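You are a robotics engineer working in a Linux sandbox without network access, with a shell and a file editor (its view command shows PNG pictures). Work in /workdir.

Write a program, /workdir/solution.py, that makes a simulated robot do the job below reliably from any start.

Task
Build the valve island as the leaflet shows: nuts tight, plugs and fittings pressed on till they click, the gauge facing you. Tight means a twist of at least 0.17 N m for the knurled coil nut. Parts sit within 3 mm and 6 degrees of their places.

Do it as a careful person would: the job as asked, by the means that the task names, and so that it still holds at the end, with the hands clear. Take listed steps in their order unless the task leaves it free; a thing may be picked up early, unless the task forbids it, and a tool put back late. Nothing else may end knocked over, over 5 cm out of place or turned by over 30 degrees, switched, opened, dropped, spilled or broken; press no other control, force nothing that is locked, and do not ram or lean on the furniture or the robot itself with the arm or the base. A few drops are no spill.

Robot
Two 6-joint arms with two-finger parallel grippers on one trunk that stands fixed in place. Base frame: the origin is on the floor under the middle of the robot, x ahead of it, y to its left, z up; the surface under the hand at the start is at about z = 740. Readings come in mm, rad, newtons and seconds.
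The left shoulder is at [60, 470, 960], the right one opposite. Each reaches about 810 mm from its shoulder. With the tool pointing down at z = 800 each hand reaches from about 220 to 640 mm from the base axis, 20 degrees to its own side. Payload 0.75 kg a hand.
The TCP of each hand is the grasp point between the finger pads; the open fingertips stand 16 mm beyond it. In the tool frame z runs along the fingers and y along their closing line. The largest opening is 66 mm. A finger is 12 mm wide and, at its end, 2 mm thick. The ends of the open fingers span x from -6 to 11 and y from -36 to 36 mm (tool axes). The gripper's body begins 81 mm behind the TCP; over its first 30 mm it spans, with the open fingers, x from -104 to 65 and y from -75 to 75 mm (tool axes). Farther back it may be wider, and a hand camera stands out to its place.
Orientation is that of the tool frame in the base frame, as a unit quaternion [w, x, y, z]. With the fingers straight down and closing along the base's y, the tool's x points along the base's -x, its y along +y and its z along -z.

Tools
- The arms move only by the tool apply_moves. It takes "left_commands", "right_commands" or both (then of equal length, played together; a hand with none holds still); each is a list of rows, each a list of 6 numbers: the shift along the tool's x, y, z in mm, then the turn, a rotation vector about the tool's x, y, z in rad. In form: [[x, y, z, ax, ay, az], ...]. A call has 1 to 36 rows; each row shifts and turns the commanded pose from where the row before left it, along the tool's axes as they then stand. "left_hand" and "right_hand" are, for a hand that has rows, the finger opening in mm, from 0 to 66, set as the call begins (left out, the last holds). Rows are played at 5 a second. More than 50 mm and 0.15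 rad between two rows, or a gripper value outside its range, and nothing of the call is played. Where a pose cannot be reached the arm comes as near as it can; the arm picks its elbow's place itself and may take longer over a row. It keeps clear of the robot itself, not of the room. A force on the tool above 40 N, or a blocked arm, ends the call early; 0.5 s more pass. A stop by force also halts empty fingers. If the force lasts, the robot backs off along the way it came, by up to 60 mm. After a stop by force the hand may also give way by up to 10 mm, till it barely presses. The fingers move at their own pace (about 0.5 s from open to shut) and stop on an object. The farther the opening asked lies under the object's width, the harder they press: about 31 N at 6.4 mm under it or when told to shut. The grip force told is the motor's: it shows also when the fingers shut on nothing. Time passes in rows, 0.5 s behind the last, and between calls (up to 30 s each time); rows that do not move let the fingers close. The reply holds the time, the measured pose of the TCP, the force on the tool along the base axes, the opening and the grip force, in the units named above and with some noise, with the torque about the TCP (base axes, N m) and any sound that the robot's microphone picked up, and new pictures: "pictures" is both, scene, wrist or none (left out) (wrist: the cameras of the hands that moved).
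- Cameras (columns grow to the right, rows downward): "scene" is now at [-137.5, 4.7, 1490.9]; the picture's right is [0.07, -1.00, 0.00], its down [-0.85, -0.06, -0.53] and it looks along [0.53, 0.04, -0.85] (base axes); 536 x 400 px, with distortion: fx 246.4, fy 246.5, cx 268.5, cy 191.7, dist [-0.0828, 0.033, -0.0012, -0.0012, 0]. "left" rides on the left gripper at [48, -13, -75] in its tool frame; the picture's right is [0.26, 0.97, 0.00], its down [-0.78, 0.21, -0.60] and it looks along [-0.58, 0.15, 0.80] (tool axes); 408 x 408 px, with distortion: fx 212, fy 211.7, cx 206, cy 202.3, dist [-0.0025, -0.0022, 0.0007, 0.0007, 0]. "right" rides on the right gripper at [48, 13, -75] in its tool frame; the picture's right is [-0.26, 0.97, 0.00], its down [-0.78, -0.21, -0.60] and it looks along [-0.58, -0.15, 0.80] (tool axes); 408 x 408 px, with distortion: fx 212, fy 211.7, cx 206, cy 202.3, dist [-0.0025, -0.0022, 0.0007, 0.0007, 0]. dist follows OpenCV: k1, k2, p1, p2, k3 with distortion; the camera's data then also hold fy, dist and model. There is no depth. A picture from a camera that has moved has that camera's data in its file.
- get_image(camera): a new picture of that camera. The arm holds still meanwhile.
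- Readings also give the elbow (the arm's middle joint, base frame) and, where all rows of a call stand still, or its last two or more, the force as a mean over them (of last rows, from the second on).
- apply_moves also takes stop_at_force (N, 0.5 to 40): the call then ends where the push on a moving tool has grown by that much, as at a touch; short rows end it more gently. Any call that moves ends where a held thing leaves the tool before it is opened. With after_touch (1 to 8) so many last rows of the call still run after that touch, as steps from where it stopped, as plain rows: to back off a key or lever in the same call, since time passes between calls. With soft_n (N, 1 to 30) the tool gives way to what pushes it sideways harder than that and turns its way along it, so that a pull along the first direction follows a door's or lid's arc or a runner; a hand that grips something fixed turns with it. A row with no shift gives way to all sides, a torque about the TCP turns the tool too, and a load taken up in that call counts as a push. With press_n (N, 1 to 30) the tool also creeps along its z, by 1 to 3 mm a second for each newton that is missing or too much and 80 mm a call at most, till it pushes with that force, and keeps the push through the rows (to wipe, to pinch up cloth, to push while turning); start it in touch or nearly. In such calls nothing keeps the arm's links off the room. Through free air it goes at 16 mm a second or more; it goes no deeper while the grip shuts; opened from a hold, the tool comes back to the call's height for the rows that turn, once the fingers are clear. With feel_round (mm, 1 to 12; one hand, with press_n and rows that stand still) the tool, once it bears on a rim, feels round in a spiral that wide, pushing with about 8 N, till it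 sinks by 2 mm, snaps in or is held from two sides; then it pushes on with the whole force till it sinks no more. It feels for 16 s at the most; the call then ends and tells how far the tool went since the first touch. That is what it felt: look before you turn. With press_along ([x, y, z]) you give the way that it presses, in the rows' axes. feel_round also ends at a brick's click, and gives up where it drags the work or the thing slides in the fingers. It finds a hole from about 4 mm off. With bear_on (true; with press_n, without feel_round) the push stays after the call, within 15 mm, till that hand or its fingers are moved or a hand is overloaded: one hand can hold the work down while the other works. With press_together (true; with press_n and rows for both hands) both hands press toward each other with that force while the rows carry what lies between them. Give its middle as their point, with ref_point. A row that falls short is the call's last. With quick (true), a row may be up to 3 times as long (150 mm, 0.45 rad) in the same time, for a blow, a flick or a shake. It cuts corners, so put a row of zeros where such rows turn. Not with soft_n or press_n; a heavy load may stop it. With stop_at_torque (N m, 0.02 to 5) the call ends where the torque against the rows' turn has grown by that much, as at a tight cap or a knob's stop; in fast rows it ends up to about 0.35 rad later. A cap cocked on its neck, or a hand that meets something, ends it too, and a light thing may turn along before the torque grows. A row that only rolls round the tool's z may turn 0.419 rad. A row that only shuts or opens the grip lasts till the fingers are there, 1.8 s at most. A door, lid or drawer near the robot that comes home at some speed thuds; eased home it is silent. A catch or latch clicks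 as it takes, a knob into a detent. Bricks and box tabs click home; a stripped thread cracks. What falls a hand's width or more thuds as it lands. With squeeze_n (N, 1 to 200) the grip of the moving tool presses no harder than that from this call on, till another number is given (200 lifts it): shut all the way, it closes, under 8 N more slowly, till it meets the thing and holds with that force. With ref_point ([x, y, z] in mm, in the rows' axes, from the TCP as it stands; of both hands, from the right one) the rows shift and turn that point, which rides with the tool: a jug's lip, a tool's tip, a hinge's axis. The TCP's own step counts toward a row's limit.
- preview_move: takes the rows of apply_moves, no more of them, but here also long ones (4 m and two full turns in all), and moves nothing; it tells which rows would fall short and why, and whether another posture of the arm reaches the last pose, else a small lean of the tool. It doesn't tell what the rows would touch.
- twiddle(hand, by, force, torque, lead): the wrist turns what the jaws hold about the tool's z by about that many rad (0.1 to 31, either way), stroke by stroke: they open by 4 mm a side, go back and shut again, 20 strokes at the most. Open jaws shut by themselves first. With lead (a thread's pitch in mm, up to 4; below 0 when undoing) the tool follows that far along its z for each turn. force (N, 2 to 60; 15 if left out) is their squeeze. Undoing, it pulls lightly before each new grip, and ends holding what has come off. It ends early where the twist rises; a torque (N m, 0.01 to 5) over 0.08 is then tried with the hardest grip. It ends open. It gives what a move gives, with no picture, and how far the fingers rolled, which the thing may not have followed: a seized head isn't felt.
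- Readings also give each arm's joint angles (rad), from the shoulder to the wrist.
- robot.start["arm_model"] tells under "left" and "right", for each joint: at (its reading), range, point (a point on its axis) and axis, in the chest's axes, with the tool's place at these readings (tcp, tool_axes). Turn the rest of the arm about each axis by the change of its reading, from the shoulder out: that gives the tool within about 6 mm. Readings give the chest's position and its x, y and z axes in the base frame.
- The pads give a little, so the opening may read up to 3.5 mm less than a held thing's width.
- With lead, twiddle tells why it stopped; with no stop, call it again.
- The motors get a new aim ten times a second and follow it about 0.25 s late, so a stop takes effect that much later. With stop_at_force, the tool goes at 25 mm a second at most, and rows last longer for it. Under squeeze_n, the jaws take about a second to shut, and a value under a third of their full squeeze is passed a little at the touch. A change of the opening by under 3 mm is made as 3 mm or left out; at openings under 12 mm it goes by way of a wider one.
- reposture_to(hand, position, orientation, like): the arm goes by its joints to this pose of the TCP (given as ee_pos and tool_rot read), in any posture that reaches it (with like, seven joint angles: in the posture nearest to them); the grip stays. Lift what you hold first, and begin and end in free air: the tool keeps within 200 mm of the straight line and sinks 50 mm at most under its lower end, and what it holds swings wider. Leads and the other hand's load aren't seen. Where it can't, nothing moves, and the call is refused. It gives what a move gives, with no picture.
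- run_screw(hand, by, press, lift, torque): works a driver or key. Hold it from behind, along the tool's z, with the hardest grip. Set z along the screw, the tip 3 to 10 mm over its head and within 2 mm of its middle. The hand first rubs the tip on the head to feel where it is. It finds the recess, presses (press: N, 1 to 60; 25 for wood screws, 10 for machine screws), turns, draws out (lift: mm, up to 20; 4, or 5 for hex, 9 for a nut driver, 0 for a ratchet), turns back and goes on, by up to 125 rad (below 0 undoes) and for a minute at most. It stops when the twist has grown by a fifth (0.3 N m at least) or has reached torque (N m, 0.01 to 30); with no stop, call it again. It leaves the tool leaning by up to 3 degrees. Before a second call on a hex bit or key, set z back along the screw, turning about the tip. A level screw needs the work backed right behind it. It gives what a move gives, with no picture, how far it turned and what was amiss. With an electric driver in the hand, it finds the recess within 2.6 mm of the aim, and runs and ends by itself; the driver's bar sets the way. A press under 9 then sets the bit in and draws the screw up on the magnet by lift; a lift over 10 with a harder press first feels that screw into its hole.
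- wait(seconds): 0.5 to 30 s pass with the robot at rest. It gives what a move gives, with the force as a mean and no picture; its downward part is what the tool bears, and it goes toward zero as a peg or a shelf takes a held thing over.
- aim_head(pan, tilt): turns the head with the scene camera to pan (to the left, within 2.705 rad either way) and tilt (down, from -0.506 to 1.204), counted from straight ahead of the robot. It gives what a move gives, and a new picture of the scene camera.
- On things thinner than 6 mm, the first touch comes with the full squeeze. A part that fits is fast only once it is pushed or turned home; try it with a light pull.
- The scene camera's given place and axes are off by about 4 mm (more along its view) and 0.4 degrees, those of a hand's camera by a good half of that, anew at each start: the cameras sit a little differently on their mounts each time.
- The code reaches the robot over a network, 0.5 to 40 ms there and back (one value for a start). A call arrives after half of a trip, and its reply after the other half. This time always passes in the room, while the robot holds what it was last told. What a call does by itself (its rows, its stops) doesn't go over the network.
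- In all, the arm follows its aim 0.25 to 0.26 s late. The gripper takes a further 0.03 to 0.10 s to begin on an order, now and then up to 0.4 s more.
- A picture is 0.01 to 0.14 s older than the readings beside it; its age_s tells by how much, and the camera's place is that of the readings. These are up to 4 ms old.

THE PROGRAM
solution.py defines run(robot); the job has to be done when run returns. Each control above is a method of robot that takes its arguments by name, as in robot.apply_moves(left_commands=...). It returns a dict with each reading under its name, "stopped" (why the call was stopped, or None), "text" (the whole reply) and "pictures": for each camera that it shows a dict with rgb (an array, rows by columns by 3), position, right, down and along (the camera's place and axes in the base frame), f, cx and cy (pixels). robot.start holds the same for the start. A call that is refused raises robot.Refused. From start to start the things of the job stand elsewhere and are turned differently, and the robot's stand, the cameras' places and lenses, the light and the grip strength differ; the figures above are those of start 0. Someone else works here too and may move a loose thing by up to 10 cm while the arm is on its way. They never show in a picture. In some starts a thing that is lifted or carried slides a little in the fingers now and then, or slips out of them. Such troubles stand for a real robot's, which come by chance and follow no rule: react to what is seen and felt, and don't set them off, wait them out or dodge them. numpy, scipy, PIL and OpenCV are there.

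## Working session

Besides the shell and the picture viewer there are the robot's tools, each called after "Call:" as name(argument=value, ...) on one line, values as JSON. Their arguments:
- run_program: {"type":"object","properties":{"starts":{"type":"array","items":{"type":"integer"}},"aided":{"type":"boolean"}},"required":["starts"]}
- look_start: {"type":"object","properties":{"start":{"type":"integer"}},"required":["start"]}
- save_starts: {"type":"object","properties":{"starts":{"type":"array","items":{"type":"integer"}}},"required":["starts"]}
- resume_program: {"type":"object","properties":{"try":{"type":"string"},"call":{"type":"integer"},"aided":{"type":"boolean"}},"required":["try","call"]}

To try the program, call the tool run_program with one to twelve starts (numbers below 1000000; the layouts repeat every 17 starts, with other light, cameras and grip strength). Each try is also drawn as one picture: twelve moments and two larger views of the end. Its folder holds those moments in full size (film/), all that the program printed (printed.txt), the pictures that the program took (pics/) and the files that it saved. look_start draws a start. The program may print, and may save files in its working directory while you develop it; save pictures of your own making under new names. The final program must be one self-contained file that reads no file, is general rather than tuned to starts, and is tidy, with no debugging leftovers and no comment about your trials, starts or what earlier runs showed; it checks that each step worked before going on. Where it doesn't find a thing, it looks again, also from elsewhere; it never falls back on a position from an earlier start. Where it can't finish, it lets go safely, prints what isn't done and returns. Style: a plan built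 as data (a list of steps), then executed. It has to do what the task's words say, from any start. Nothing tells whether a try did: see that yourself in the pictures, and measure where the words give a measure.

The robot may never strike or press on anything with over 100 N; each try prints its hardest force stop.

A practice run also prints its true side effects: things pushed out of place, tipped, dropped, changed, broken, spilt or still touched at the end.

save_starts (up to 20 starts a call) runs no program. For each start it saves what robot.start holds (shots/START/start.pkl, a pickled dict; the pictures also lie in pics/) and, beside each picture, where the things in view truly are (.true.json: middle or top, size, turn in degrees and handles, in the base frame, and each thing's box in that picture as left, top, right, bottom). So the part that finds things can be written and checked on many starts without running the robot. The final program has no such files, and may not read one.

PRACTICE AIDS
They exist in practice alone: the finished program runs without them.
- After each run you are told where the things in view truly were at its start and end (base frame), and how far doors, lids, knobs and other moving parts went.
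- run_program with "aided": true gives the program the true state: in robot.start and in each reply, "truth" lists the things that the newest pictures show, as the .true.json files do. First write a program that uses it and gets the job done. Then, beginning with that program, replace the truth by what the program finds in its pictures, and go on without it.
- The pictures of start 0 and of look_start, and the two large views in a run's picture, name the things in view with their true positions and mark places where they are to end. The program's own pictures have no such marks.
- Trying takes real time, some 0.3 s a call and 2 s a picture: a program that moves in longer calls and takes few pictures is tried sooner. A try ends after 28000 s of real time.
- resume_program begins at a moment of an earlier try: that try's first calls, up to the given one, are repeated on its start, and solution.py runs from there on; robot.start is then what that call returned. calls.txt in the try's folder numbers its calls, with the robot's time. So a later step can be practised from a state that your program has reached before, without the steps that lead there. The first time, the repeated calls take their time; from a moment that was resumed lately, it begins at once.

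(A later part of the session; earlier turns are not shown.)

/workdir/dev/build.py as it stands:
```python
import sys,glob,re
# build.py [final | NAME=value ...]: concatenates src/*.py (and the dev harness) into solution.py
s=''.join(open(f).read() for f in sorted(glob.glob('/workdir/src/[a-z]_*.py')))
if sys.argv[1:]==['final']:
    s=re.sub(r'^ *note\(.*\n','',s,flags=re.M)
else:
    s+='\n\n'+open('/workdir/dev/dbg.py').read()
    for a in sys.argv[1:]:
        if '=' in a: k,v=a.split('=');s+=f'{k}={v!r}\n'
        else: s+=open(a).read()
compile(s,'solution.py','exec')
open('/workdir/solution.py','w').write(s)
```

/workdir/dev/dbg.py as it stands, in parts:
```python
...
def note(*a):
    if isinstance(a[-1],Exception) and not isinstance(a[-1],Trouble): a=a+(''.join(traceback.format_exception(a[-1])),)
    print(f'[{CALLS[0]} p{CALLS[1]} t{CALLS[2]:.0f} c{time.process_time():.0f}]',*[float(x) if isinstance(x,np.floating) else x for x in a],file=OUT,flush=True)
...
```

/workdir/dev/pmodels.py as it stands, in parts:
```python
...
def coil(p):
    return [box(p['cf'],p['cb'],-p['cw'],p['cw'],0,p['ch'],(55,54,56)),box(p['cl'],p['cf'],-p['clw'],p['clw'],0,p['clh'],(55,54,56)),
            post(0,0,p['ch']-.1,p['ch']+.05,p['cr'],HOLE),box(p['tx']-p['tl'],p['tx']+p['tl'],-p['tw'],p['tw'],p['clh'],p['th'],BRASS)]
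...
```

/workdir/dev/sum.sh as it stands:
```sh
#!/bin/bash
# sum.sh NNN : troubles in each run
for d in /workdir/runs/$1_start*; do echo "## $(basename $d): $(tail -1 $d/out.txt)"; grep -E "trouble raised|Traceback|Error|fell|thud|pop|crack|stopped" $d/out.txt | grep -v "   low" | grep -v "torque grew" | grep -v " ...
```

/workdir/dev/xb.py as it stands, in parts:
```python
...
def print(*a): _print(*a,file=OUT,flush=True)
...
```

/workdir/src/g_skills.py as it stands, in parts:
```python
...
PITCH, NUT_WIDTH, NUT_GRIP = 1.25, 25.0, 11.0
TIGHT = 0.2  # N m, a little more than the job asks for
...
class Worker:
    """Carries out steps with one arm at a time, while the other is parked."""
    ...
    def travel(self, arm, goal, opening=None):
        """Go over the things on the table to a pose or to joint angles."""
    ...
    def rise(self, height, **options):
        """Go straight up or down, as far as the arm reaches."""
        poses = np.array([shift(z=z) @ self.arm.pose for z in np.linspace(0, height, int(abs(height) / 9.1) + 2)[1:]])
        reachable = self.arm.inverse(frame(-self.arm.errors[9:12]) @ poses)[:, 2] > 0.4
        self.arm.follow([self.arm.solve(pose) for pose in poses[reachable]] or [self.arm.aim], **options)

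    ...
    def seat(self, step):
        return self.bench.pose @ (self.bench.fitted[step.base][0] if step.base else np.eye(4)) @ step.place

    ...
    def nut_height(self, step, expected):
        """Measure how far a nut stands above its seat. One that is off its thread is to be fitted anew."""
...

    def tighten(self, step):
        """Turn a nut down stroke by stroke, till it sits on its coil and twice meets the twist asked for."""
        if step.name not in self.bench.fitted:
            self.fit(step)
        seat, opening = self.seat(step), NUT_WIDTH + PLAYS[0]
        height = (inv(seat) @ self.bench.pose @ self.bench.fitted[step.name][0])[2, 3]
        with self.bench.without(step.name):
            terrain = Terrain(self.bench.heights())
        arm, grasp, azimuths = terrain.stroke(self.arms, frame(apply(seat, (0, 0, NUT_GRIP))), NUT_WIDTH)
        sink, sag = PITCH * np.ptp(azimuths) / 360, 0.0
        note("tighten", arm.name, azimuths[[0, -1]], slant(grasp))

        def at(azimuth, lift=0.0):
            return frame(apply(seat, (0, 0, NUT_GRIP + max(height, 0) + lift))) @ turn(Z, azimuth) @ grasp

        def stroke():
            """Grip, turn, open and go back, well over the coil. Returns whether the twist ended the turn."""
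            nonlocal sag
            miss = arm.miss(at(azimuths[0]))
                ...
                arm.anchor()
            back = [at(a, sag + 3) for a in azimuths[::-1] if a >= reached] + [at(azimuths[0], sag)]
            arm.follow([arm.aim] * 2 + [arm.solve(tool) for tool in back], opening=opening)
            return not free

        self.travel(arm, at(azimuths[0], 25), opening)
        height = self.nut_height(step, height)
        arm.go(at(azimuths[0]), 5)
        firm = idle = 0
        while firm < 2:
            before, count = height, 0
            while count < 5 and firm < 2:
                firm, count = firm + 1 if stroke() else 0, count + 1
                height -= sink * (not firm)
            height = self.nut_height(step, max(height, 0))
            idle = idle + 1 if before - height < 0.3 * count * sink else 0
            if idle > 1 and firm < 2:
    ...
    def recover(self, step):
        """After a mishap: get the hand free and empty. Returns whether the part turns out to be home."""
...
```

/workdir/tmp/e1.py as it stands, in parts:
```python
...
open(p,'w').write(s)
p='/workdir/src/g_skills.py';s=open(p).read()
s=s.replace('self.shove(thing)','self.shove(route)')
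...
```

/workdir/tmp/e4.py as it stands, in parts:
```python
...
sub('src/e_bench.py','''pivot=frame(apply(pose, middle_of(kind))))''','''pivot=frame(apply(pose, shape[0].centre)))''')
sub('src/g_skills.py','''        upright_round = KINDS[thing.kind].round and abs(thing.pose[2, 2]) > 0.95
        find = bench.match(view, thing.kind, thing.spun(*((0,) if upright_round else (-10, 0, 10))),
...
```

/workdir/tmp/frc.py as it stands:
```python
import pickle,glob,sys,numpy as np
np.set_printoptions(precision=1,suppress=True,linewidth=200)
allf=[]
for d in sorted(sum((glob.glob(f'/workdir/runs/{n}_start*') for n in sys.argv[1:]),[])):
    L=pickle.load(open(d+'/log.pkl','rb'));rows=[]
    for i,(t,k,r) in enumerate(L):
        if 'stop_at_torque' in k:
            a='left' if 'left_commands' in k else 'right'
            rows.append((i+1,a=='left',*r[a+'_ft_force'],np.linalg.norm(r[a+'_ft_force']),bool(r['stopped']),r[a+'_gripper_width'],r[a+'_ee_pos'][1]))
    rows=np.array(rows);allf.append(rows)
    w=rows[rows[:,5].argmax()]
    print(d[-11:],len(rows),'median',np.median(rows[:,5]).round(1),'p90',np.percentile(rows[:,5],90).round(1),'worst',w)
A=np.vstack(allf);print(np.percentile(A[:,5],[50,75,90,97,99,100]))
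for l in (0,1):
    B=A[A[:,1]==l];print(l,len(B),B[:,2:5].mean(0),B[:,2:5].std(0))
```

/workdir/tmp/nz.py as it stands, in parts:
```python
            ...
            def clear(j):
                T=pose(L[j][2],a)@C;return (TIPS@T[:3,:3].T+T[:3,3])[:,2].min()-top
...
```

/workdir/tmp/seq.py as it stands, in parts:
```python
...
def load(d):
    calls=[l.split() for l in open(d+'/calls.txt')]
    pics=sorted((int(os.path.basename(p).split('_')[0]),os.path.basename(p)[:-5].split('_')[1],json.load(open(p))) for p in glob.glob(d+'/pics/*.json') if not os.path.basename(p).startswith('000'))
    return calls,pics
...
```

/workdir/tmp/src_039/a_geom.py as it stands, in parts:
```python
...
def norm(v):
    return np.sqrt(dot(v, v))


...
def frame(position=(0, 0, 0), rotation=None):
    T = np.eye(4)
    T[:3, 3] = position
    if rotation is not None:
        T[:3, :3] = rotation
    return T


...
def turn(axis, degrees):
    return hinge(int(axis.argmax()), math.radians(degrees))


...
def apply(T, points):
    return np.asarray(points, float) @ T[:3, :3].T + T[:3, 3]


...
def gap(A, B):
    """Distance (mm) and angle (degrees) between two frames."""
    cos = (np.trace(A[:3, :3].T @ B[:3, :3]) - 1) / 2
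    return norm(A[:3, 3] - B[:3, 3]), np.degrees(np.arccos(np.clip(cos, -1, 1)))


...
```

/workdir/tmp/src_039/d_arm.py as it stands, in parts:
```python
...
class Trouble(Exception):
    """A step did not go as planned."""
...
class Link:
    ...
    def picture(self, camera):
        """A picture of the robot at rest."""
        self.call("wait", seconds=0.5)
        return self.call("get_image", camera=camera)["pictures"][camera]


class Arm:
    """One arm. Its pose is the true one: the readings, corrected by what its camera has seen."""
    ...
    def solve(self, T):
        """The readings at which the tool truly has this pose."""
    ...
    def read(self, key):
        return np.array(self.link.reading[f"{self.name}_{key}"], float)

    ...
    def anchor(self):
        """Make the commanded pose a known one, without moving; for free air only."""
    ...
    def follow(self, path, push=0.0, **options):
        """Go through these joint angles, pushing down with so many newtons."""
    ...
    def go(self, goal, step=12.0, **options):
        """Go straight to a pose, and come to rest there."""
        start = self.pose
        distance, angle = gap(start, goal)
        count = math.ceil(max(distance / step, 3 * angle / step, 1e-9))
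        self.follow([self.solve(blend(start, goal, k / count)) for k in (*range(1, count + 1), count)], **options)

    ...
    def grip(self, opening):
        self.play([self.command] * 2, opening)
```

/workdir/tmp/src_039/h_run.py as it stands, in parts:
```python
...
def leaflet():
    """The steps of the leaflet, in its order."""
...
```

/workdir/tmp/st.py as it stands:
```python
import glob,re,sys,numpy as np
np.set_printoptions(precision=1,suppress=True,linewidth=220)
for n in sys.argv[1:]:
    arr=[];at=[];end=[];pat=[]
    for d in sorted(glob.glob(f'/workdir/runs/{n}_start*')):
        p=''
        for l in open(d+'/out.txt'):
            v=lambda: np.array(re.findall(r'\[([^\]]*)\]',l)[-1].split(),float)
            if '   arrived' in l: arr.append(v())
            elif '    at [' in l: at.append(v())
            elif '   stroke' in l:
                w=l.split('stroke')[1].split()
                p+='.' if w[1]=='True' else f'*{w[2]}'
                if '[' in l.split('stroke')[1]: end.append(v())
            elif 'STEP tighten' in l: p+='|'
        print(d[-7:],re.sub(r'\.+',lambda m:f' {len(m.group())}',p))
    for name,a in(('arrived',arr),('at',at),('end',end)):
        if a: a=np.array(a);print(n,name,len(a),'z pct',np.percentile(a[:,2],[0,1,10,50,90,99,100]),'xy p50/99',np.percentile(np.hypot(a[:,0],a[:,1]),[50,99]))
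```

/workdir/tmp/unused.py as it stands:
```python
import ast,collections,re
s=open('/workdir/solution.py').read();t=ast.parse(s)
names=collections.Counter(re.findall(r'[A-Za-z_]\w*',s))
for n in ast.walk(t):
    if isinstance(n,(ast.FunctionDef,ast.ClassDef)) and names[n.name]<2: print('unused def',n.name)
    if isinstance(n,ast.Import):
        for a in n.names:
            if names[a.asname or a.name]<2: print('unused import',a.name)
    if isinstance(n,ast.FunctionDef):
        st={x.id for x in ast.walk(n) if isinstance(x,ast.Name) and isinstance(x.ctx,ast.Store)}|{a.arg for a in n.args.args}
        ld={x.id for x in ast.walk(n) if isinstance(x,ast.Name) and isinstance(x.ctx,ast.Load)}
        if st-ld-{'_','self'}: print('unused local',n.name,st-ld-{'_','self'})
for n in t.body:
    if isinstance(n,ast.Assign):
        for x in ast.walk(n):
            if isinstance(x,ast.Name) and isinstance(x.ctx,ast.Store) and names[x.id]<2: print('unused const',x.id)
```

```bash
cd /workdir && cp -r src tmp/src_044 && python - <<'EOF'
p='src/g_skills.py';s=open(p).read()
old=s[s.index('        def at(azimuth, lift=0.0):'):s.index('        firm = idle = 0')]
new='''        def at(azimuth, offset=0.0):
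            return frame(apply(seat, (0, 0, NUT_GRIP + max(height, 0))) + offset) @ turn(Z, azimuth) @ grasp

        def wind_back(reached):
            """Open and swing to the start of the stroke, well over the coil. The soft joints miss it alike
            each time, and the trim makes up for that."""
            for first in (max(reached, 3), 3, 3):
                way = [at(a, trim + 3 * Z) for a in azimuths[first::-1]] + [at(azimuths[0], trim)]
                arm.follow([arm.aim] * 2 + [arm.solve(tool) for tool in way], opening=opening)
                miss = arm.miss(at(azimuths[0]))
                note("   arrived", first, trim, miss)
                trim[:] = np.clip(trim - 0.5 * miss, -4, 4)
                if norm(miss) < 3.5:
                    break

        def stroke():
            """Grip, turn and wind back. Returns whether the twist ended the turn."""
            note("   at", arm.miss(at(azimuths[0])))
            arm.grip(0)
            if not NUT_WIDTH - 6 < arm.opening < NUT_WIDTH + 1:
                arm.grip(opening)
                raise Trouble(f"the fingers have missed the {step.name}")
            free = arm.follow([arm.solve(at(a, trim * Z)) for a in azimuths[1:]], stop_at_torque=TIGHT)
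            reached = np.argmin([gap(arm.pose, at(a))[1] for a in azimuths])
            note("   stroke", round(height, 2), free, reached * 8, arm.opening, arm.miss(at(azimuths[reached])))
            if not free:
                arm.grip(opening)
                arm.anchor()
            wind_back(reached)
            return not free

        self.travel(arm, at(azimuths[0], 25 * Z), opening)
        height = self.nut_height(step, height)
        arm.go(at(azimuths[0], 3 * Z), 5)
        wind_back(0)
'''
s=s.replace(old,new)
s=s.replace("sink, sag = PITCH * np.ptp(azimuths) / 360, 0.0\n","sink, trim = PITCH * np.ptp(azimuths) / 360, np.zeros(3)\n")
open(p,'w').write(s)
EOF
python dev/build.py
```

```text
(no output)
```

Call:
run_program(starts=[50,51,32,34,35,31], aided=true)

```text
start 50: the program ran to its end; ended at 2029 s after 1071 calls; force stops 0; side effects: none; picture: runs/045_start50/film.png
truly, at the start (base frame, mm): blue valve middle [418.0, 32.0, 753.0], turned -106.0 degrees; solenoid coil middle [572.0, 284.0, 755.0], turned -88.0 degrees; green valve middle [358.0, 162.0, 753.0], turned -107.0 degrees; solenoid coil middle [617.0, 208.0, 755.0], turned -107.0 degrees; red valve middle [499.0, 144.0, 753.0], turned -98.0 degrees; solenoid coil middle [592.0, 113.0, 755.0], turned -96.0 degrees; knurled coil nut middle [405.0, -194.0, 748.0], turned 72.0 degrees; coil plug middle [498.0, -260.0, 754.0], turned -90.0 degrees; knurled coil nut middle [408.0, -246.0, 748.0], turned 123.0 degrees; coil plug middle [525.0, -315.0, 754.0], turned -112.0 degrees; knurled coil nut middle [382.0, -330.0, 748.0], turned 98.0 degrees; coil plug middle [521.0, -373.0, 754.0], turned -78.0 degrees; bronze silencer middle [592.0, -264.0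, 770.0], turned -66.0 degrees; bronze silencer middle [621.0, -328.0, 770.0], turned -66.0 degrees; stem elbow middle [646.0, -248.0, 765.0], turned -66.0 degrees; pressure gauge middle [672.0, -306.0, 778.0], turned -66.0 degrees
truly, at the end (base frame, mm): blue valve middle [577.0, 3.0, 781.0], turned -89.0 degrees; solenoid coil middle [576.0, -52.0, 809.0], turned -90.0 degrees; green valve middle [578.0, -52.0, 781.0], turned -90.0 degrees; solenoid coil middle [576.0, -107.0, 809.0], turned -89.0 degrees; red valve middle [577.0, -107.0, 781.0], turned -90.0 degrees; solenoid coil middle [576.0, 3.0, 809.0], turned -90.0 degrees; knurled coil nut middle [591.0, -52.0, 832.0], turned -7.0 degrees; coil plug middle [553.0, 3.0, 819.0], turned -91.0 degrees; knurled coil nut middle [591.0, 3.0, 832.0], turned 45.0 degrees; coil plug middle [554.0, -52.0, 819.0], turned -90.0 degrees; knurled coil nut middle [591.0, -107.0, 832.0], turned -149.0 degrees; coil plug middle [554.0, -108.0, 819.0], turned -90.0 degrees; bronze silencer middle [599.0, 53.0, 791.0], turned 137.0 degrees; bronze silencer middle [555.0, 53.0, 791.0], turned 3.0 degrees; stem elbow middle [551.0, -164.0, 786.0], turned -89.0 degrees; pressure gauge middle [603.0, -157.0, 800.0], turned -90.0 degrees
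Mishap with the red coil: the coil is not where it was.
Mishap with the red coil: the right arm was stopped in row 3 (right hand): the held thing left the tool; the commanded pose is now the measured one.
The valve island is built.

start 51: the program ran to its end; ended at 1901 s after 1023 calls; force stops 0; side effects: none; picture: runs/045_start51/film.png
truly, at the start (base frame, mm): blue valve middle [379.0, 102.0, 753.0], turned -88.0 degrees; solenoid coil middle [624.0, 258.0, 755.0], turned -58.0 degrees; green valve middle [394.0, 237.0, 753.0], turned -106.0 degrees; solenoid coil middle [471.0, 71.0, 755.0], turned -78.0 degrees; red valve middle [377.0, 147.0, 753.0], turned -90.0 degrees; solenoid coil middle [585.0, 139.0, 755.0], turned -113.0 degrees; knurled coil nut middle [397.0, -220.0, 748.0], turned 121.0 degrees; coil plug middle [464.0, -199.0, 754.0], turned -125.0 degrees; knurled coil nut middle [477.0, -314.0, 748.0], turned 72.0 degrees; coil plug middle [527.0, -311.0, 754.0], turned -113.0 degrees; knurled coil nut middle [445.0, -249.0, 748.0], turned 88.0 degrees; coil plug middle [499.0, -247.0, 754.0], turned -75.0 degrees; bronze silencer middle [605.0, -250.0, 770.0], turned -68.0 degrees; bronze silencer middle [631.0, -315.0, 770.0], turned -68.0 degrees; stem elbow middle [660.0, -235.0, 765.0], turned -68.0 degrees; pressure gauge middle [683.0, -294.0, 778.0], turned -68.0 degrees
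truly, at the end (base frame, mm): blue valve middle [577.0, 3.0, 781.0], turned -89.0 degrees; solenoid coil middle [576.0, -107.0, 809.0], turned -90.0 degrees; green valve middle [577.0, -52.0, 781.0], turned -90.0 degrees; solenoid coil middle [576.0, 3.0, 809.0], turned -90.0 degrees; red valve middle [577.0, -108.0, 781.0], turned -89.0 degrees; solenoid coil middle [576.0, -52.0, 809.0], turned -90.0 degrees; knurled coil nut middle [591.0, -108.0, 832.0], turned 23.0 degrees; coil plug middle [553.0, 3.0, 819.0], turned -91.0 degrees; knurled coil nut middle [591.0, -53.0, 832.0], turned -177.0 degrees; coil plug middle [553.0, -52.0, 819.0], turned -91.0 degrees; knurled coil nut middle [591.0, 3.0, 832.0], turned 20.0 degrees; coil plug middle [553.0, -107.0, 819.0], turned -91.0 degrees; bronze silencer middle [599.0, 52.0, 791.0], turned 129.0 degrees; bronze silencer middle [555.0, 53.0, 791.0], turned -1.0 degrees; stem elbow middle [551.0, -164.0, 786.0], turned -90.0 degrees; pressure gauge middle [603.0, -157.0, 800.0], turned -90.0 degrees
Mishap with the red valve: the red valve is not where it was.
The valve island is built.

start 32: the program ran to its end; ended at 1958 s after 1038 calls; force stops 0; side effects: none; picture: runs/045_start32/film.png
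truly, at the start (base frame, mm): blue valve middle [408.0, 20.0, 753.0], turned -76.0 degrees; solenoid coil middle [614.0, 264.0, 755.0], turned -120.0 degrees; green valve middle [486.0, 283.0, 753.0], turned -108.0 degrees; solenoid coil middle [495.0, 91.0, 755.0], turned -116.0 degrees; red valve middle [456.0, 166.0, 753.0], turned -104.0 degrees; solenoid coil middle [580.0, 123.0, 755.0], turned -113.0 degrees; knurled coil nut middle [447.0, -230.0, 748.0], turned 79.0 degrees; coil plug middle [489.0, -140.0, 754.0], turned -83.0 degrees; knurled coil nut middle [367.0, -200.0, 748.0], turned 119.0 degrees; coil plug middle [479.0, -285.0, 754.0], turned -123.0 degrees; knurled coil nut middle [346.0, -276.0, 748.0], turned 92.0 degrees; coil plug middle [496.0, -340.0, 754.0], turned -121.0 degrees; bronze silencer middle [600.0, -278.0, 770.0], turned -93.0 degrees; bronze silencer middle [596.0, -348.0, 770.0], turned -93.0 degrees; stem elbow middle [655.0, -287.0, 765.0], turned -93.0 degrees; pressure gauge middle [652.0, -351.0, 778.0], turned -93.0 degrees
truly, at the end (base frame, mm): blue valve middle [577.0, 3.0, 781.0], turned -90.0 degrees; solenoid coil middle [576.0, -107.0, 809.0], turned -91.0 degrees; green valve middle [577.0, -53.0, 781.0], turned -90.0 degrees; solenoid coil middle [576.0, 2.0, 809.0], turned -91.0 degrees; red valve middle [577.0, -107.0, 781.0], turned -90.0 degrees; solenoid coil middle [576.0, -52.0, 809.0], turned -91.0 degrees; knurled coil nut middle [591.0, 2.0, 832.0], turned -178.0 degrees; coil plug middle [553.0, -107.0, 819.0], turned -91.0 degrees; knurled coil nut middle [591.0, -52.0, 832.0], turned 25.0 degrees; coil plug middle [553.0, 3.0, 819.0], turned -89.0 degrees; knurled coil nut middle [591.0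, -107.0, 832.0], turned -170.0 degrees; coil plug middle [554.0, -52.0, 819.0], turned -91.0 degrees; bronze silencer middle [555.0, 53.0, 791.0], turned -40.0 degrees; bronze silencer middle [599.0, 52.0, 791.0], turned -110.0 degrees; stem elbow middle [551.0, -164.0, 786.0], turned -89.0 degrees; pressure gauge middle [603.0, -158.0, 800.0], turned -90.0 degrees
Mishap with the blue valve: the left arm was stopped in row 3 (left hand): the held thing left the tool; the commanded pose is now the measured one.
The valve island is built.

start 34: the program ran to its end; ended at 2106 s after 1120 calls; force stops 0; side effects: none; picture: runs/045_start34/film.png
truly, at the start (base frame, mm): blue valve middle [379.0, 102.0, 753.0], turned -88.0 degrees; solenoid coil middle [624.0, 258.0, 755.0], turned -58.0 degrees; green valve middle [394.0, 237.0, 753.0], turned -106.0 degrees; solenoid coil middle [471.0, 71.0, 755.0], turned -78.0 degrees; red valve middle [377.0, 147.0, 753.0], turned -90.0 degrees; solenoid coil middle [585.0, 139.0, 755.0], turned -113.0 degrees; knurled coil nut middle [397.0, -219.0, 748.0], turned 121.0 degrees; coil plug middle [464.0, -199.0, 754.0], turned -125.0 degrees; knurled coil nut middle [477.0, -314.0, 748.0], turned 72.0 degrees; coil plug middle [527.0, -311.0, 754.0], turned -113.0 degrees; knurled coil nut middle [445.0, -249.0, 748.0], turned 88.0 degrees; coil plug middle [499.0, -247.0, 754.0], turned -75.0 degrees; bronze silencer middle [605.0, -249.0, 770.0], turned -68.0 degrees; bronze silencer middle [631.0, -315.0, 770.0], turned -68.0 degrees; stem elbow middle [660.0, -235.0, 765.0], turned -68.0 degrees; pressure gauge middle [683.0, -294.0, 778.0], turned -68.0 degrees
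truly, at the end (base frame, mm): blue valve middle [578.0, 3.0, 781.0], turned -90.0 degrees; solenoid coil middle [576.0, 3.0, 809.0], turned -90.0 degrees; green valve middle [577.0, -52.0, 781.0], turned -90.0 degrees; solenoid coil middle [576.0, -52.0, 809.0], turned -90.0 degrees; red valve middle [577.0, -107.0, 781.0], turned -91.0 degrees; solenoid coil middle [576.0, -107.0, 809.0], turned -90.0 degrees; knurled coil nut middle [591.0, -107.0, 832.0], turned 23.0 degrees; coil plug middle [553.0, 3.0, 819.0], turned -90.0 degrees; knurled coil nut middle [591.0, -52.0, 832.0], turned -176.0 degrees; coil plug middle [554.0, -52.0, 819.0], turned -90.0 degrees; knurled coil nut middle [591.0, 3.0, 832.0], turned 20.0 degrees; coil plug middle [554.0, -107.0, 819.0], turned -90.0 degrees; bronze silencer middle [599.0, 53.0, 791.0], turned 129.0 degrees; bronze silencer middle [555.0, 53.0, 791.0], turned 0.0 degrees; stem elbow middle [551.0, -164.0, 786.0], turned -89.0 degrees; pressure gauge middle [603.0, -157.0, 800.0], turned -90.0 degrees
Mishap with the blue valve: the left arm was stopped in row 20 (left hand): the held thing left the tool; the commanded pose is now the measured one.
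Mishap with the green valve: the green valve is not where it was.
Mishap with the red valve: the right arm was stopped in row 7 (right hand): the held thing left the tool; the commanded pose is now the measured one.
The valve island is built.

start 35: the program ran to its end; ended at 1978 s after 1064 calls; force stops 0; side effects: none; picture: runs/045_start35/film.png
truly, at the start (base frame, mm): blue valve middle [479.0, 92.0, 753.0], turned -80.0 degrees; solenoid coil middle [474.0, 220.0, 755.0], turned -80.0 degrees; green valve middle [445.0, 284.0, 753.0], turned -108.0 degrees; solenoid coil middle [658.0, 199.0, 755.0], turned -123.0 degrees; red valve middle [363.0, 74.0, 753.0], turned -112.0 degrees; solenoid coil middle [565.0, 182.0, 755.0], turned -72.0 degrees; knurled coil nut middle [472.0, -158.0, 748.0], turned 124.0 degrees; coil plug middle [407.0, -117.0, 754.0], turned -52.0 degrees; knurled coil nut middle [432.0, -252.0, 748.0], turned 54.0 degrees; coil plug middle [483.0, -305.0, 754.0], turned -85.0 degrees; knurled coil nut middle [407.0, -354.0, 748.0], turned 116.0 degrees; coil plug middle [517.0, -249.0, 754.0], turned -80.0 degrees; bronze silencer middle [599.0, -267.0, 770.0], turned -69.0 degrees; bronze silencer middle [624.0, -332.0, 770.0], turned -69.0 degrees; stem elbow middle [654.0, -253.0, 765.0], turned -69.0 degrees; pressure gauge middle [676.0, -313.0, 778.0], turned -69.0 degrees
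truly, at the end (base frame, mm): blue valve middle [577.0, 3.0, 781.0], turned -90.0 degrees; solenoid coil middle [576.0, -52.0, 809.0], turned -90.0 degrees; green valve middle [577.0, -52.0, 781.0], turned -90.0 degrees; solenoid coil middle [576.0, -108.0, 809.0], turned -90.0 degrees; red valve middle [577.0, -107.0, 781.0], turned -89.0 degrees; solenoid coil middle [575.0, 3.0, 809.0], turned -90.0 degrees; knurled coil nut middle [591.0, 3.0, 832.0], turned -154.0 degrees; coil plug middle [553.0, -52.0, 819.0], turned -91.0 degrees; knurled coil nut middle [591.0, -53.0, 832.0], turned -27.0 degrees; coil plug middle [554.0, -107.0, 819.0], turned -91.0 degrees; knurled coil nut middle [591.0, -107.0, 832.0], turned 36.0 degrees; coil plug middle [553.0, 3.0, 819.0], turned -91.0 degrees; bronze silencer middle [599.0, 52.0, 791.0], turned -92.0 degrees; bronze silencer middle [555.0, 53.0, 791.0], turned 0.0 degrees; stem elbow middle [551.0, -164.0, 786.0], turned -89.0 degrees; pressure gauge middle [603.0, -158.0, 800.0], turned -90.0 degrees
Mishap with the red valve: the red valve is not where it was.
The valve island is built.

start 31: the program ran to its end; ended at 1781 s after 982 calls; force stops 0; side effects: none; picture: runs/045_start31/film.png
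truly, at the start (base frame, mm): blue valve middle [418.0, 67.0, 753.0], turned -52.0 degrees; solenoid coil middle [587.0, 266.0, 755.0], turned -87.0 degrees; green valve middle [367.0, 199.0, 753.0], turned -87.0 degrees; solenoid coil middle [628.0, 196.0, 755.0], turned -103.0 degrees; red valve middle [486.0, 139.0, 753.0], turned -99.0 degrees; solenoid coil middle [626.0, 115.0, 755.0], turned -111.0 degrees; knurled coil nut middle [356.0, -133.0, 748.0], turned 94.0 degrees; coil plug middle [492.0, -216.0, 754.0], turned -95.0 degrees; knurled coil nut middle [475.0, -261.0, 748.0], turned 93.0 degrees; coil plug middle [465.0, -319.0, 754.0], turned -90.0 degrees; knurled coil nut middle [398.0, -270.0, 748.0], turned 108.0 degrees; coil plug middle [524.0, -298.0, 754.0], turned -74.0 degrees; bronze silencer middle [604.0, -240.0, 770.0], turned -82.0 degrees; bronze silencer middle [614.0, -309.0, 770.0], turned -82.0 degrees; stem elbow middle [660.0, -239.0, 765.0], turned -82.0 degrees; pressure gauge middle [669.0, -302.0, 778.0], turned -82.0 degrees
truly, at the end (base frame, mm): blue valve middle [577.0, 3.0, 781.0], turned -90.0 degrees; solenoid coil middle [575.0, 2.0, 809.0], turned -91.0 degrees; green valve middle [577.0, -53.0, 781.0], turned -90.0 degrees; solenoid coil middle [576.0, -107.0, 809.0], turned -90.0 degrees; red valve middle [577.0, -107.0, 781.0], turned -90.0 degrees; solenoid coil middle [576.0, -52.0, 809.0], turned -90.0 degrees; knurled coil nut middle [591.0, 3.0, 832.0], turned -21.0 degrees; coil plug middle [553.0, 2.0, 819.0], turned -89.0 degrees; knurled coil nut middle [591.0, -53.0, 832.0], turned 11.0 degrees; coil plug middle [554.0, -52.0, 819.0], turned -90.0 degrees; knurled coil nut middle [591.0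, -108.0, 832.0], turned 7.0 degrees; coil plug middle [553.0, -107.0, 819.0], turned -91.0 degrees; bronze silencer middle [599.0, 53.0, 791.0], turned 154.0 degrees; bronze silencer middle [555.0, 53.0, 791.0], turned -10.0 degrees; stem elbow middle [551.0, -164.0, 786.0], turned -90.0 degrees; pressure gauge middle [603.0, -157.0, 800.0], turned -90.0 degrees
The valve island is built.
```

```bash
cd /workdir && sed -i "s/p+='.' if w\[1\]=='True' else f'\*{w\[2\]}'/p+='.' if w[1]=='True' else f'*{int(float(w[2]))}'/" tmp/st.py && python tmp/st.py 045; python tmp/frc.py 045 | tail -3; dev/sum.sh 045
```

```text
start31 | 30*24*24| 23*48*40| 21*40*0
start32 | 29*32*32| 22*32 2*32*32| 21*40*8
start34 | 29*56*16| 23*88*16| 21*32*32
start35 | 29*56*16| 23*40 1*8*48| 21*16*16
start50 | 28*64*24| 23*64*24| 21*24*24
start51 | 29*48*16| 23*88*16| 21*24*24
045 arrived 515 z pct [-6.7 -4.7 -2.3 -0.6  0.6  1.6  2.5] xy p50/99 [0.8 3.3]
045 at 478 z pct [-4.1 -2.9 -1.8 -0.3  0.8  1.7  2.6] xy p50/99 [0.8 3. ]
045 end 478 z pct [-4.3 -3.2 -2.1 -0.2  1.2  2.4  3.1] xy p50/99 [0.8 2.7]
[12.2 14.4 16.5 19.1 20.2 23.5]
0 323 [-6.7 -8.3 -0.3] [2.6 2.9 1.5]
1 155 [-12.2   6.9   1. ] [3.8 2.4 1.3]
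## 045_start31: [982 p133 t1781 c65] END
## 045_start32: [1038 p142 t1958 c74] END
[61 p13 t99 c13]   >> apply_moves stopped in row 3 (left hand): the held thing left the tool; the commanded pose is now the measured one ['stopped in 
[61 p13 t99 c13] TROUBLE the left arm was stopped in row 3 (left hand): the held thing left the tool; the commanded pose is now the measured one
## 045_start34: [1120 p160 t2106 c98] END
[83 p16 t132 c14]   >> apply_moves stopped in row 20 (left hand): the held thing left the tool; the commanded pose is now the measured one ['stopped i
[83 p16 t132 c14] TROUBLE the left arm was stopped in row 20 (left hand): the held thing left the tool; the commanded pose is now the measured one
[179 p33 t312 c32]   trouble raised: the green valve is not where it was
[300 p53 t503 c44]   >> apply_moves stopped in row 7 (right hand): the held thing left the tool; the commanded pose is now the measured one ['stopped 
[300 p53 t503 c44] TROUBLE the right arm was stopped in row 7 (right hand): the held thing left the tool; the commanded pose is now the measured one
## 045_start35: [1064 p147 t1978 c80] END
[204 p34 t337 c25]   trouble raised: the red valve is not where it was
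## 045_start50: [1071 p149 t2029 c89] END
[337 p55 t536 c29]   trouble raised: the coil is not where it was
[380 p63 t622 c40]   >> apply_moves stopped in row 3 (right hand): the held thing left the tool; the commanded pose is now the measured one ['stopped 
[380 p63 t622 c40] TROUBLE the right arm was stopped in row 3 (right hand): the held thing left the tool; the commanded pose is now the measured one
## 045_start51: [1023 p142 t1901 c77] END
[178 p31 t288 c21]   trouble raised: the red valve is not where it was
```

```bash
cd /workdir && cat > dev/torq2.py <<'EOF'

# ---- torque probe (development only)
def _probe(self,step):
    global TIGHT,NUT_GRIP
    steps={s.name:s for s in leaflet() if s.action=='tighten'}
    follow=Arm.follow
    class Enough(Exception): pass
    res=[]
    def spy(arm,path,push=0.0,**o):
        if 'stop_at_torque' in o:
            o['stop_at_torque']=LIM[len(res)];r=follow(arm,path,push,**o);res.append(not r);return r
        return follow(arm,path,push,**o)
    Arm.follow=spy
    src=inspect_source
    for name in ('green nut','blue nut'):
        step=steps[name]
        def yaw():
            self.link.picture(self.arm.name);seat=self.seat(step)[:3,3]
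            return min((t for t in self.link.reading['truth'] if 'nut' in t['name']),key=lambda t:norm(t['centre']-seat))['yaw']
        for NUT_GRIP in (11.0,10.0,9.0,11.0,10.0):
            LIM=[0.2]*3+[0.25]*3+[0.3]*3+[0.35]*3;res.clear()
            try: src(self,step,len(LIM))
            except Trouble as e: print('trouble',e);self.recover(step)
            print(name,self.arm.name,NUT_GRIP,' '.join(''.join('.*'[x] for x in res[i:i+3]) for i in range(0,len(res),3)),yaw(),self.link.sounds)
    raise Trouble('dev stop')
Worker.carry_out=_probe
EOF
python - <<'EOF'
import textwrap,re
s=open('/workdir/src/g_skills.py').read()
t=textwrap.dedent(s[s.index('    def tighten(self, step):'):s.index('        firm = idle = 0')]).replace('def tighten(self, step)','def inspect_source(self, step, n)')
t+='    for _ in range(n): stroke()\n    self.rise(25)\n'
open('/workdir/dev/torq2.py','a').write(t)
import pickle;print(pickle.load(open('/workdir/runs/045_start32/state_fit_red_nut.pkl','rb'))['calls'])
EOF
python dev/build.py dev/torq2.py RESUME=/workdir/runs/045_start32/state_fit_red_nut.pkl; grep "===== fit red nut" runs/045_start32/out.txt
```

```text
[685, 92, 1322.6]
[685 p92 t1323 c46] ===== fit red nut
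```

Call:
resume_program(try="runs/045_start32", call=685, aided=true)

```text
start 32: the program ran to its end; ended at 2539 s after 588 calls; force stops 0; side effects: none; picture: runs/046_start32/film.png
truly, at the start (base frame, mm): blue valve middle [408.0, 20.0, 753.0], turned -76.0 degrees; solenoid coil middle [614.0, 264.0, 755.0], turned -120.0 degrees; green valve middle [486.0, 283.0, 753.0], turned -108.0 degrees; solenoid coil middle [495.0, 91.0, 755.0], turned -116.0 degrees; red valve middle [456.0, 166.0, 753.0], turned -104.0 degrees; solenoid coil middle [580.0, 123.0, 755.0], turned -113.0 degrees; knurled coil nut middle [447.0, -230.0, 748.0], turned 79.0 degrees; coil plug middle [489.0, -140.0, 754.0], turned -83.0 degrees; knurled coil nut middle [367.0, -200.0, 748.0], turned 119.0 degrees; coil plug middle [479.0, -285.0, 754.0], turned -123.0 degrees; knurled coil nut middle [346.0, -276.0, 748.0], turned 92.0 degrees; coil plug middle [496.0, -340.0, 754.0], turned -121.0 degrees; bronze silencer middle [600.0, -278.0, 770.0], turned -93.0 degrees; bronze silencer middle [596.0, -348.0, 770.0], turned -93.0 degrees; stem elbow middle [655.0, -287.0, 765.0], turned -93.0 degrees; pressure gauge middle [652.0, -351.0, 778.0], turned -93.0 degrees
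truly, at the end (base frame, mm): blue valve middle [577.0, 3.0, 781.0], turned -90.0 degrees; solenoid coil middle [575.0, -107.0, 809.0], turned -90.0 degrees; green valve middle [577.0, -53.0, 781.0], turned -91.0 degrees; solenoid coil middle [576.0, 2.0, 809.0], turned -92.0 degrees; red valve middle [577.0, -107.0, 781.0], turned -90.0 degrees; solenoid coil middle [576.0, -52.0, 809.0], turned -92.0 degrees; knurled coil nut middle [591.0, 2.0, 832.0], turned 169.0 degrees; coil plug middle [489.0, -140.0, 754.0], turned -83.0 degrees; knurled coil nut middle [591.0, -52.0, 832.0], turned 14.0 degrees; coil plug middle [479.0, -285.0, 754.0], turned -123.0 degrees; knurled coil nut middle [346.0, -276.0, 748.0], turned 92.0 degrees; coil plug middle [496.0, -340.0, 754.0], turned -121.0 degrees; bronze silencer middle [600.0, -278.0, 770.0], turned -93.0 degrees; bronze silencer middle [596.0, -348.0, 770.0], turned -93.0 degrees; stem elbow middle [655.0, -287.0, 765.0], turned -93.0 degrees; pressure gauge middle [652.0, -351.0, 778.0], turned -93.0 degrees
green nut right 11.0 *** *** ... ... 21.0 []
green nut right 10.0 *.* *** ... ... 19.0 []
green nut right 9.0 *** **. ... ... 17.0 []
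green nut right 11.0 *** *** *.. .*. 15.0 []
green nut right 10.0 *** *** .*. *.. 14.0 []
blue nut left 11.0 *** *** *.. ... 177.0 []
blue nut left 10.0 *** **. ... ... 174.0 []
blue nut left 9.0 *.* *** *** ... 172.0 []
blue nut left 11.0 *** *** ... ... 170.0 []
blue nut left 10.0 *** *** ... ... 169.0 []
Stopped dev stop
```

```bash
cd /workdir && python dev/build.py final && python tmp/unused.py; wc -l solution.py; awk 'length>120' solution.py | wc -l; grep -n "open(\|note(\|truth\|pickle\|sleep" solution.py; cp solution.py tmp/solution_final_047.py; rm -rf tmp/src_047; cp -r src tmp/src_047; md5sum solution.py; diff tmp/solution_final_039.py solution.py
```

```text
2178 solution.py
0
d6cc70f4d21deb0d4e910623cd204347  solution.py
1570c1570
< PITCH, NUT_WIDTH, NUT_GRIP = 1.25, 25.0, 10.0
---
> PITCH, NUT_WIDTH, NUT_GRIP = 1.25, 25.0, 11.0
2048c2048
<         sink = PITCH * np.ptp(azimuths) / 360
---
>         sink, trim = PITCH * np.ptp(azimuths) / 360, np.zeros(3)
2050,2051c2050,2062
<         def at(azimuth, lift=0.0):
<             return frame(apply(seat, (0, 0, NUT_GRIP + max(height, 0) + lift))) @ turn(Z, azimuth) @ grasp
---
>         def at(azimuth, offset=0.0):
>             return frame(apply(seat, (0, 0, NUT_GRIP + max(height, 0))) + offset) @ turn(Z, azimuth) @ grasp
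> 
>         def wind_back(reached):
>             """Open and swing to the start of the stroke, well over the coil. The soft joints miss it alike
>             each time, and the trim makes up for that."""
>             for first in (max(reached, 3), 3, 3):
>                 way = [at(a, trim + 3 * Z) for a in azimuths[first::-1]] + [at(azimuths[0], trim)]
>                 arm.follow([arm.aim] * 2 + [arm.solve(tool) for tool in way], opening=opening)
>                 miss = arm.miss(at(azimuths[0]))
>                 trim[:] = np.clip(trim - 0.5 * miss, -4, 4)
>                 if norm(miss) < 3.5:
>                     break
2054,2056c2065
<             """Grip, turn, open and go back. Returns whether the twist ended the turn."""
<             if norm(miss := arm.miss(at(azimuths[0]))) > 3.2:
<                 arm.close_in(at(azimuths[0]), miss / 2)
---
>             """Grip, turn and wind back. Returns whether the twist ended the turn."""
2061,2062c2070,2071
<             free = arm.follow([arm.solve(at(a)) for a in azimuths[1:]], stop_at_torque=TIGHT)
<             reached = azimuths[np.argmin([gap(arm.pose, at(a))[1] for a in azimuths])]
---
>             free = arm.follow([arm.solve(at(a, trim * Z)) for a in azimuths[1:]], stop_at_torque=TIGHT)
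>             reached = np.argmin([gap(arm.pose, at(a))[1] for a in azimuths])
2066c2075
<             arm.follow([arm.aim] * 2 + [arm.solve(at(a)) for a in azimuths[::-1] if a >= reached], opening=opening)
---
>             wind_back(reached)
2069c2078
<         self.travel(arm, at(azimuths[0], 25), opening)
---
>         self.travel(arm, at(azimuths[0], 25 * Z), opening)
2071c2080,2081
<         arm.go(at(azimuths[0]), 5)
---
>         arm.go(at(azimuths[0], 3 * Z), 5)
>         wind_back(0)
2117c2127
<                 last = trouble
---
>                 print(f"Mishap with the {step.name}: {trouble}.")
2123c2133
<         raise Trouble(f"{step.action} {step.name}: {last}")
---
>         raise Trouble(f"the {step.name} has failed {ATTEMPTS} times")
```

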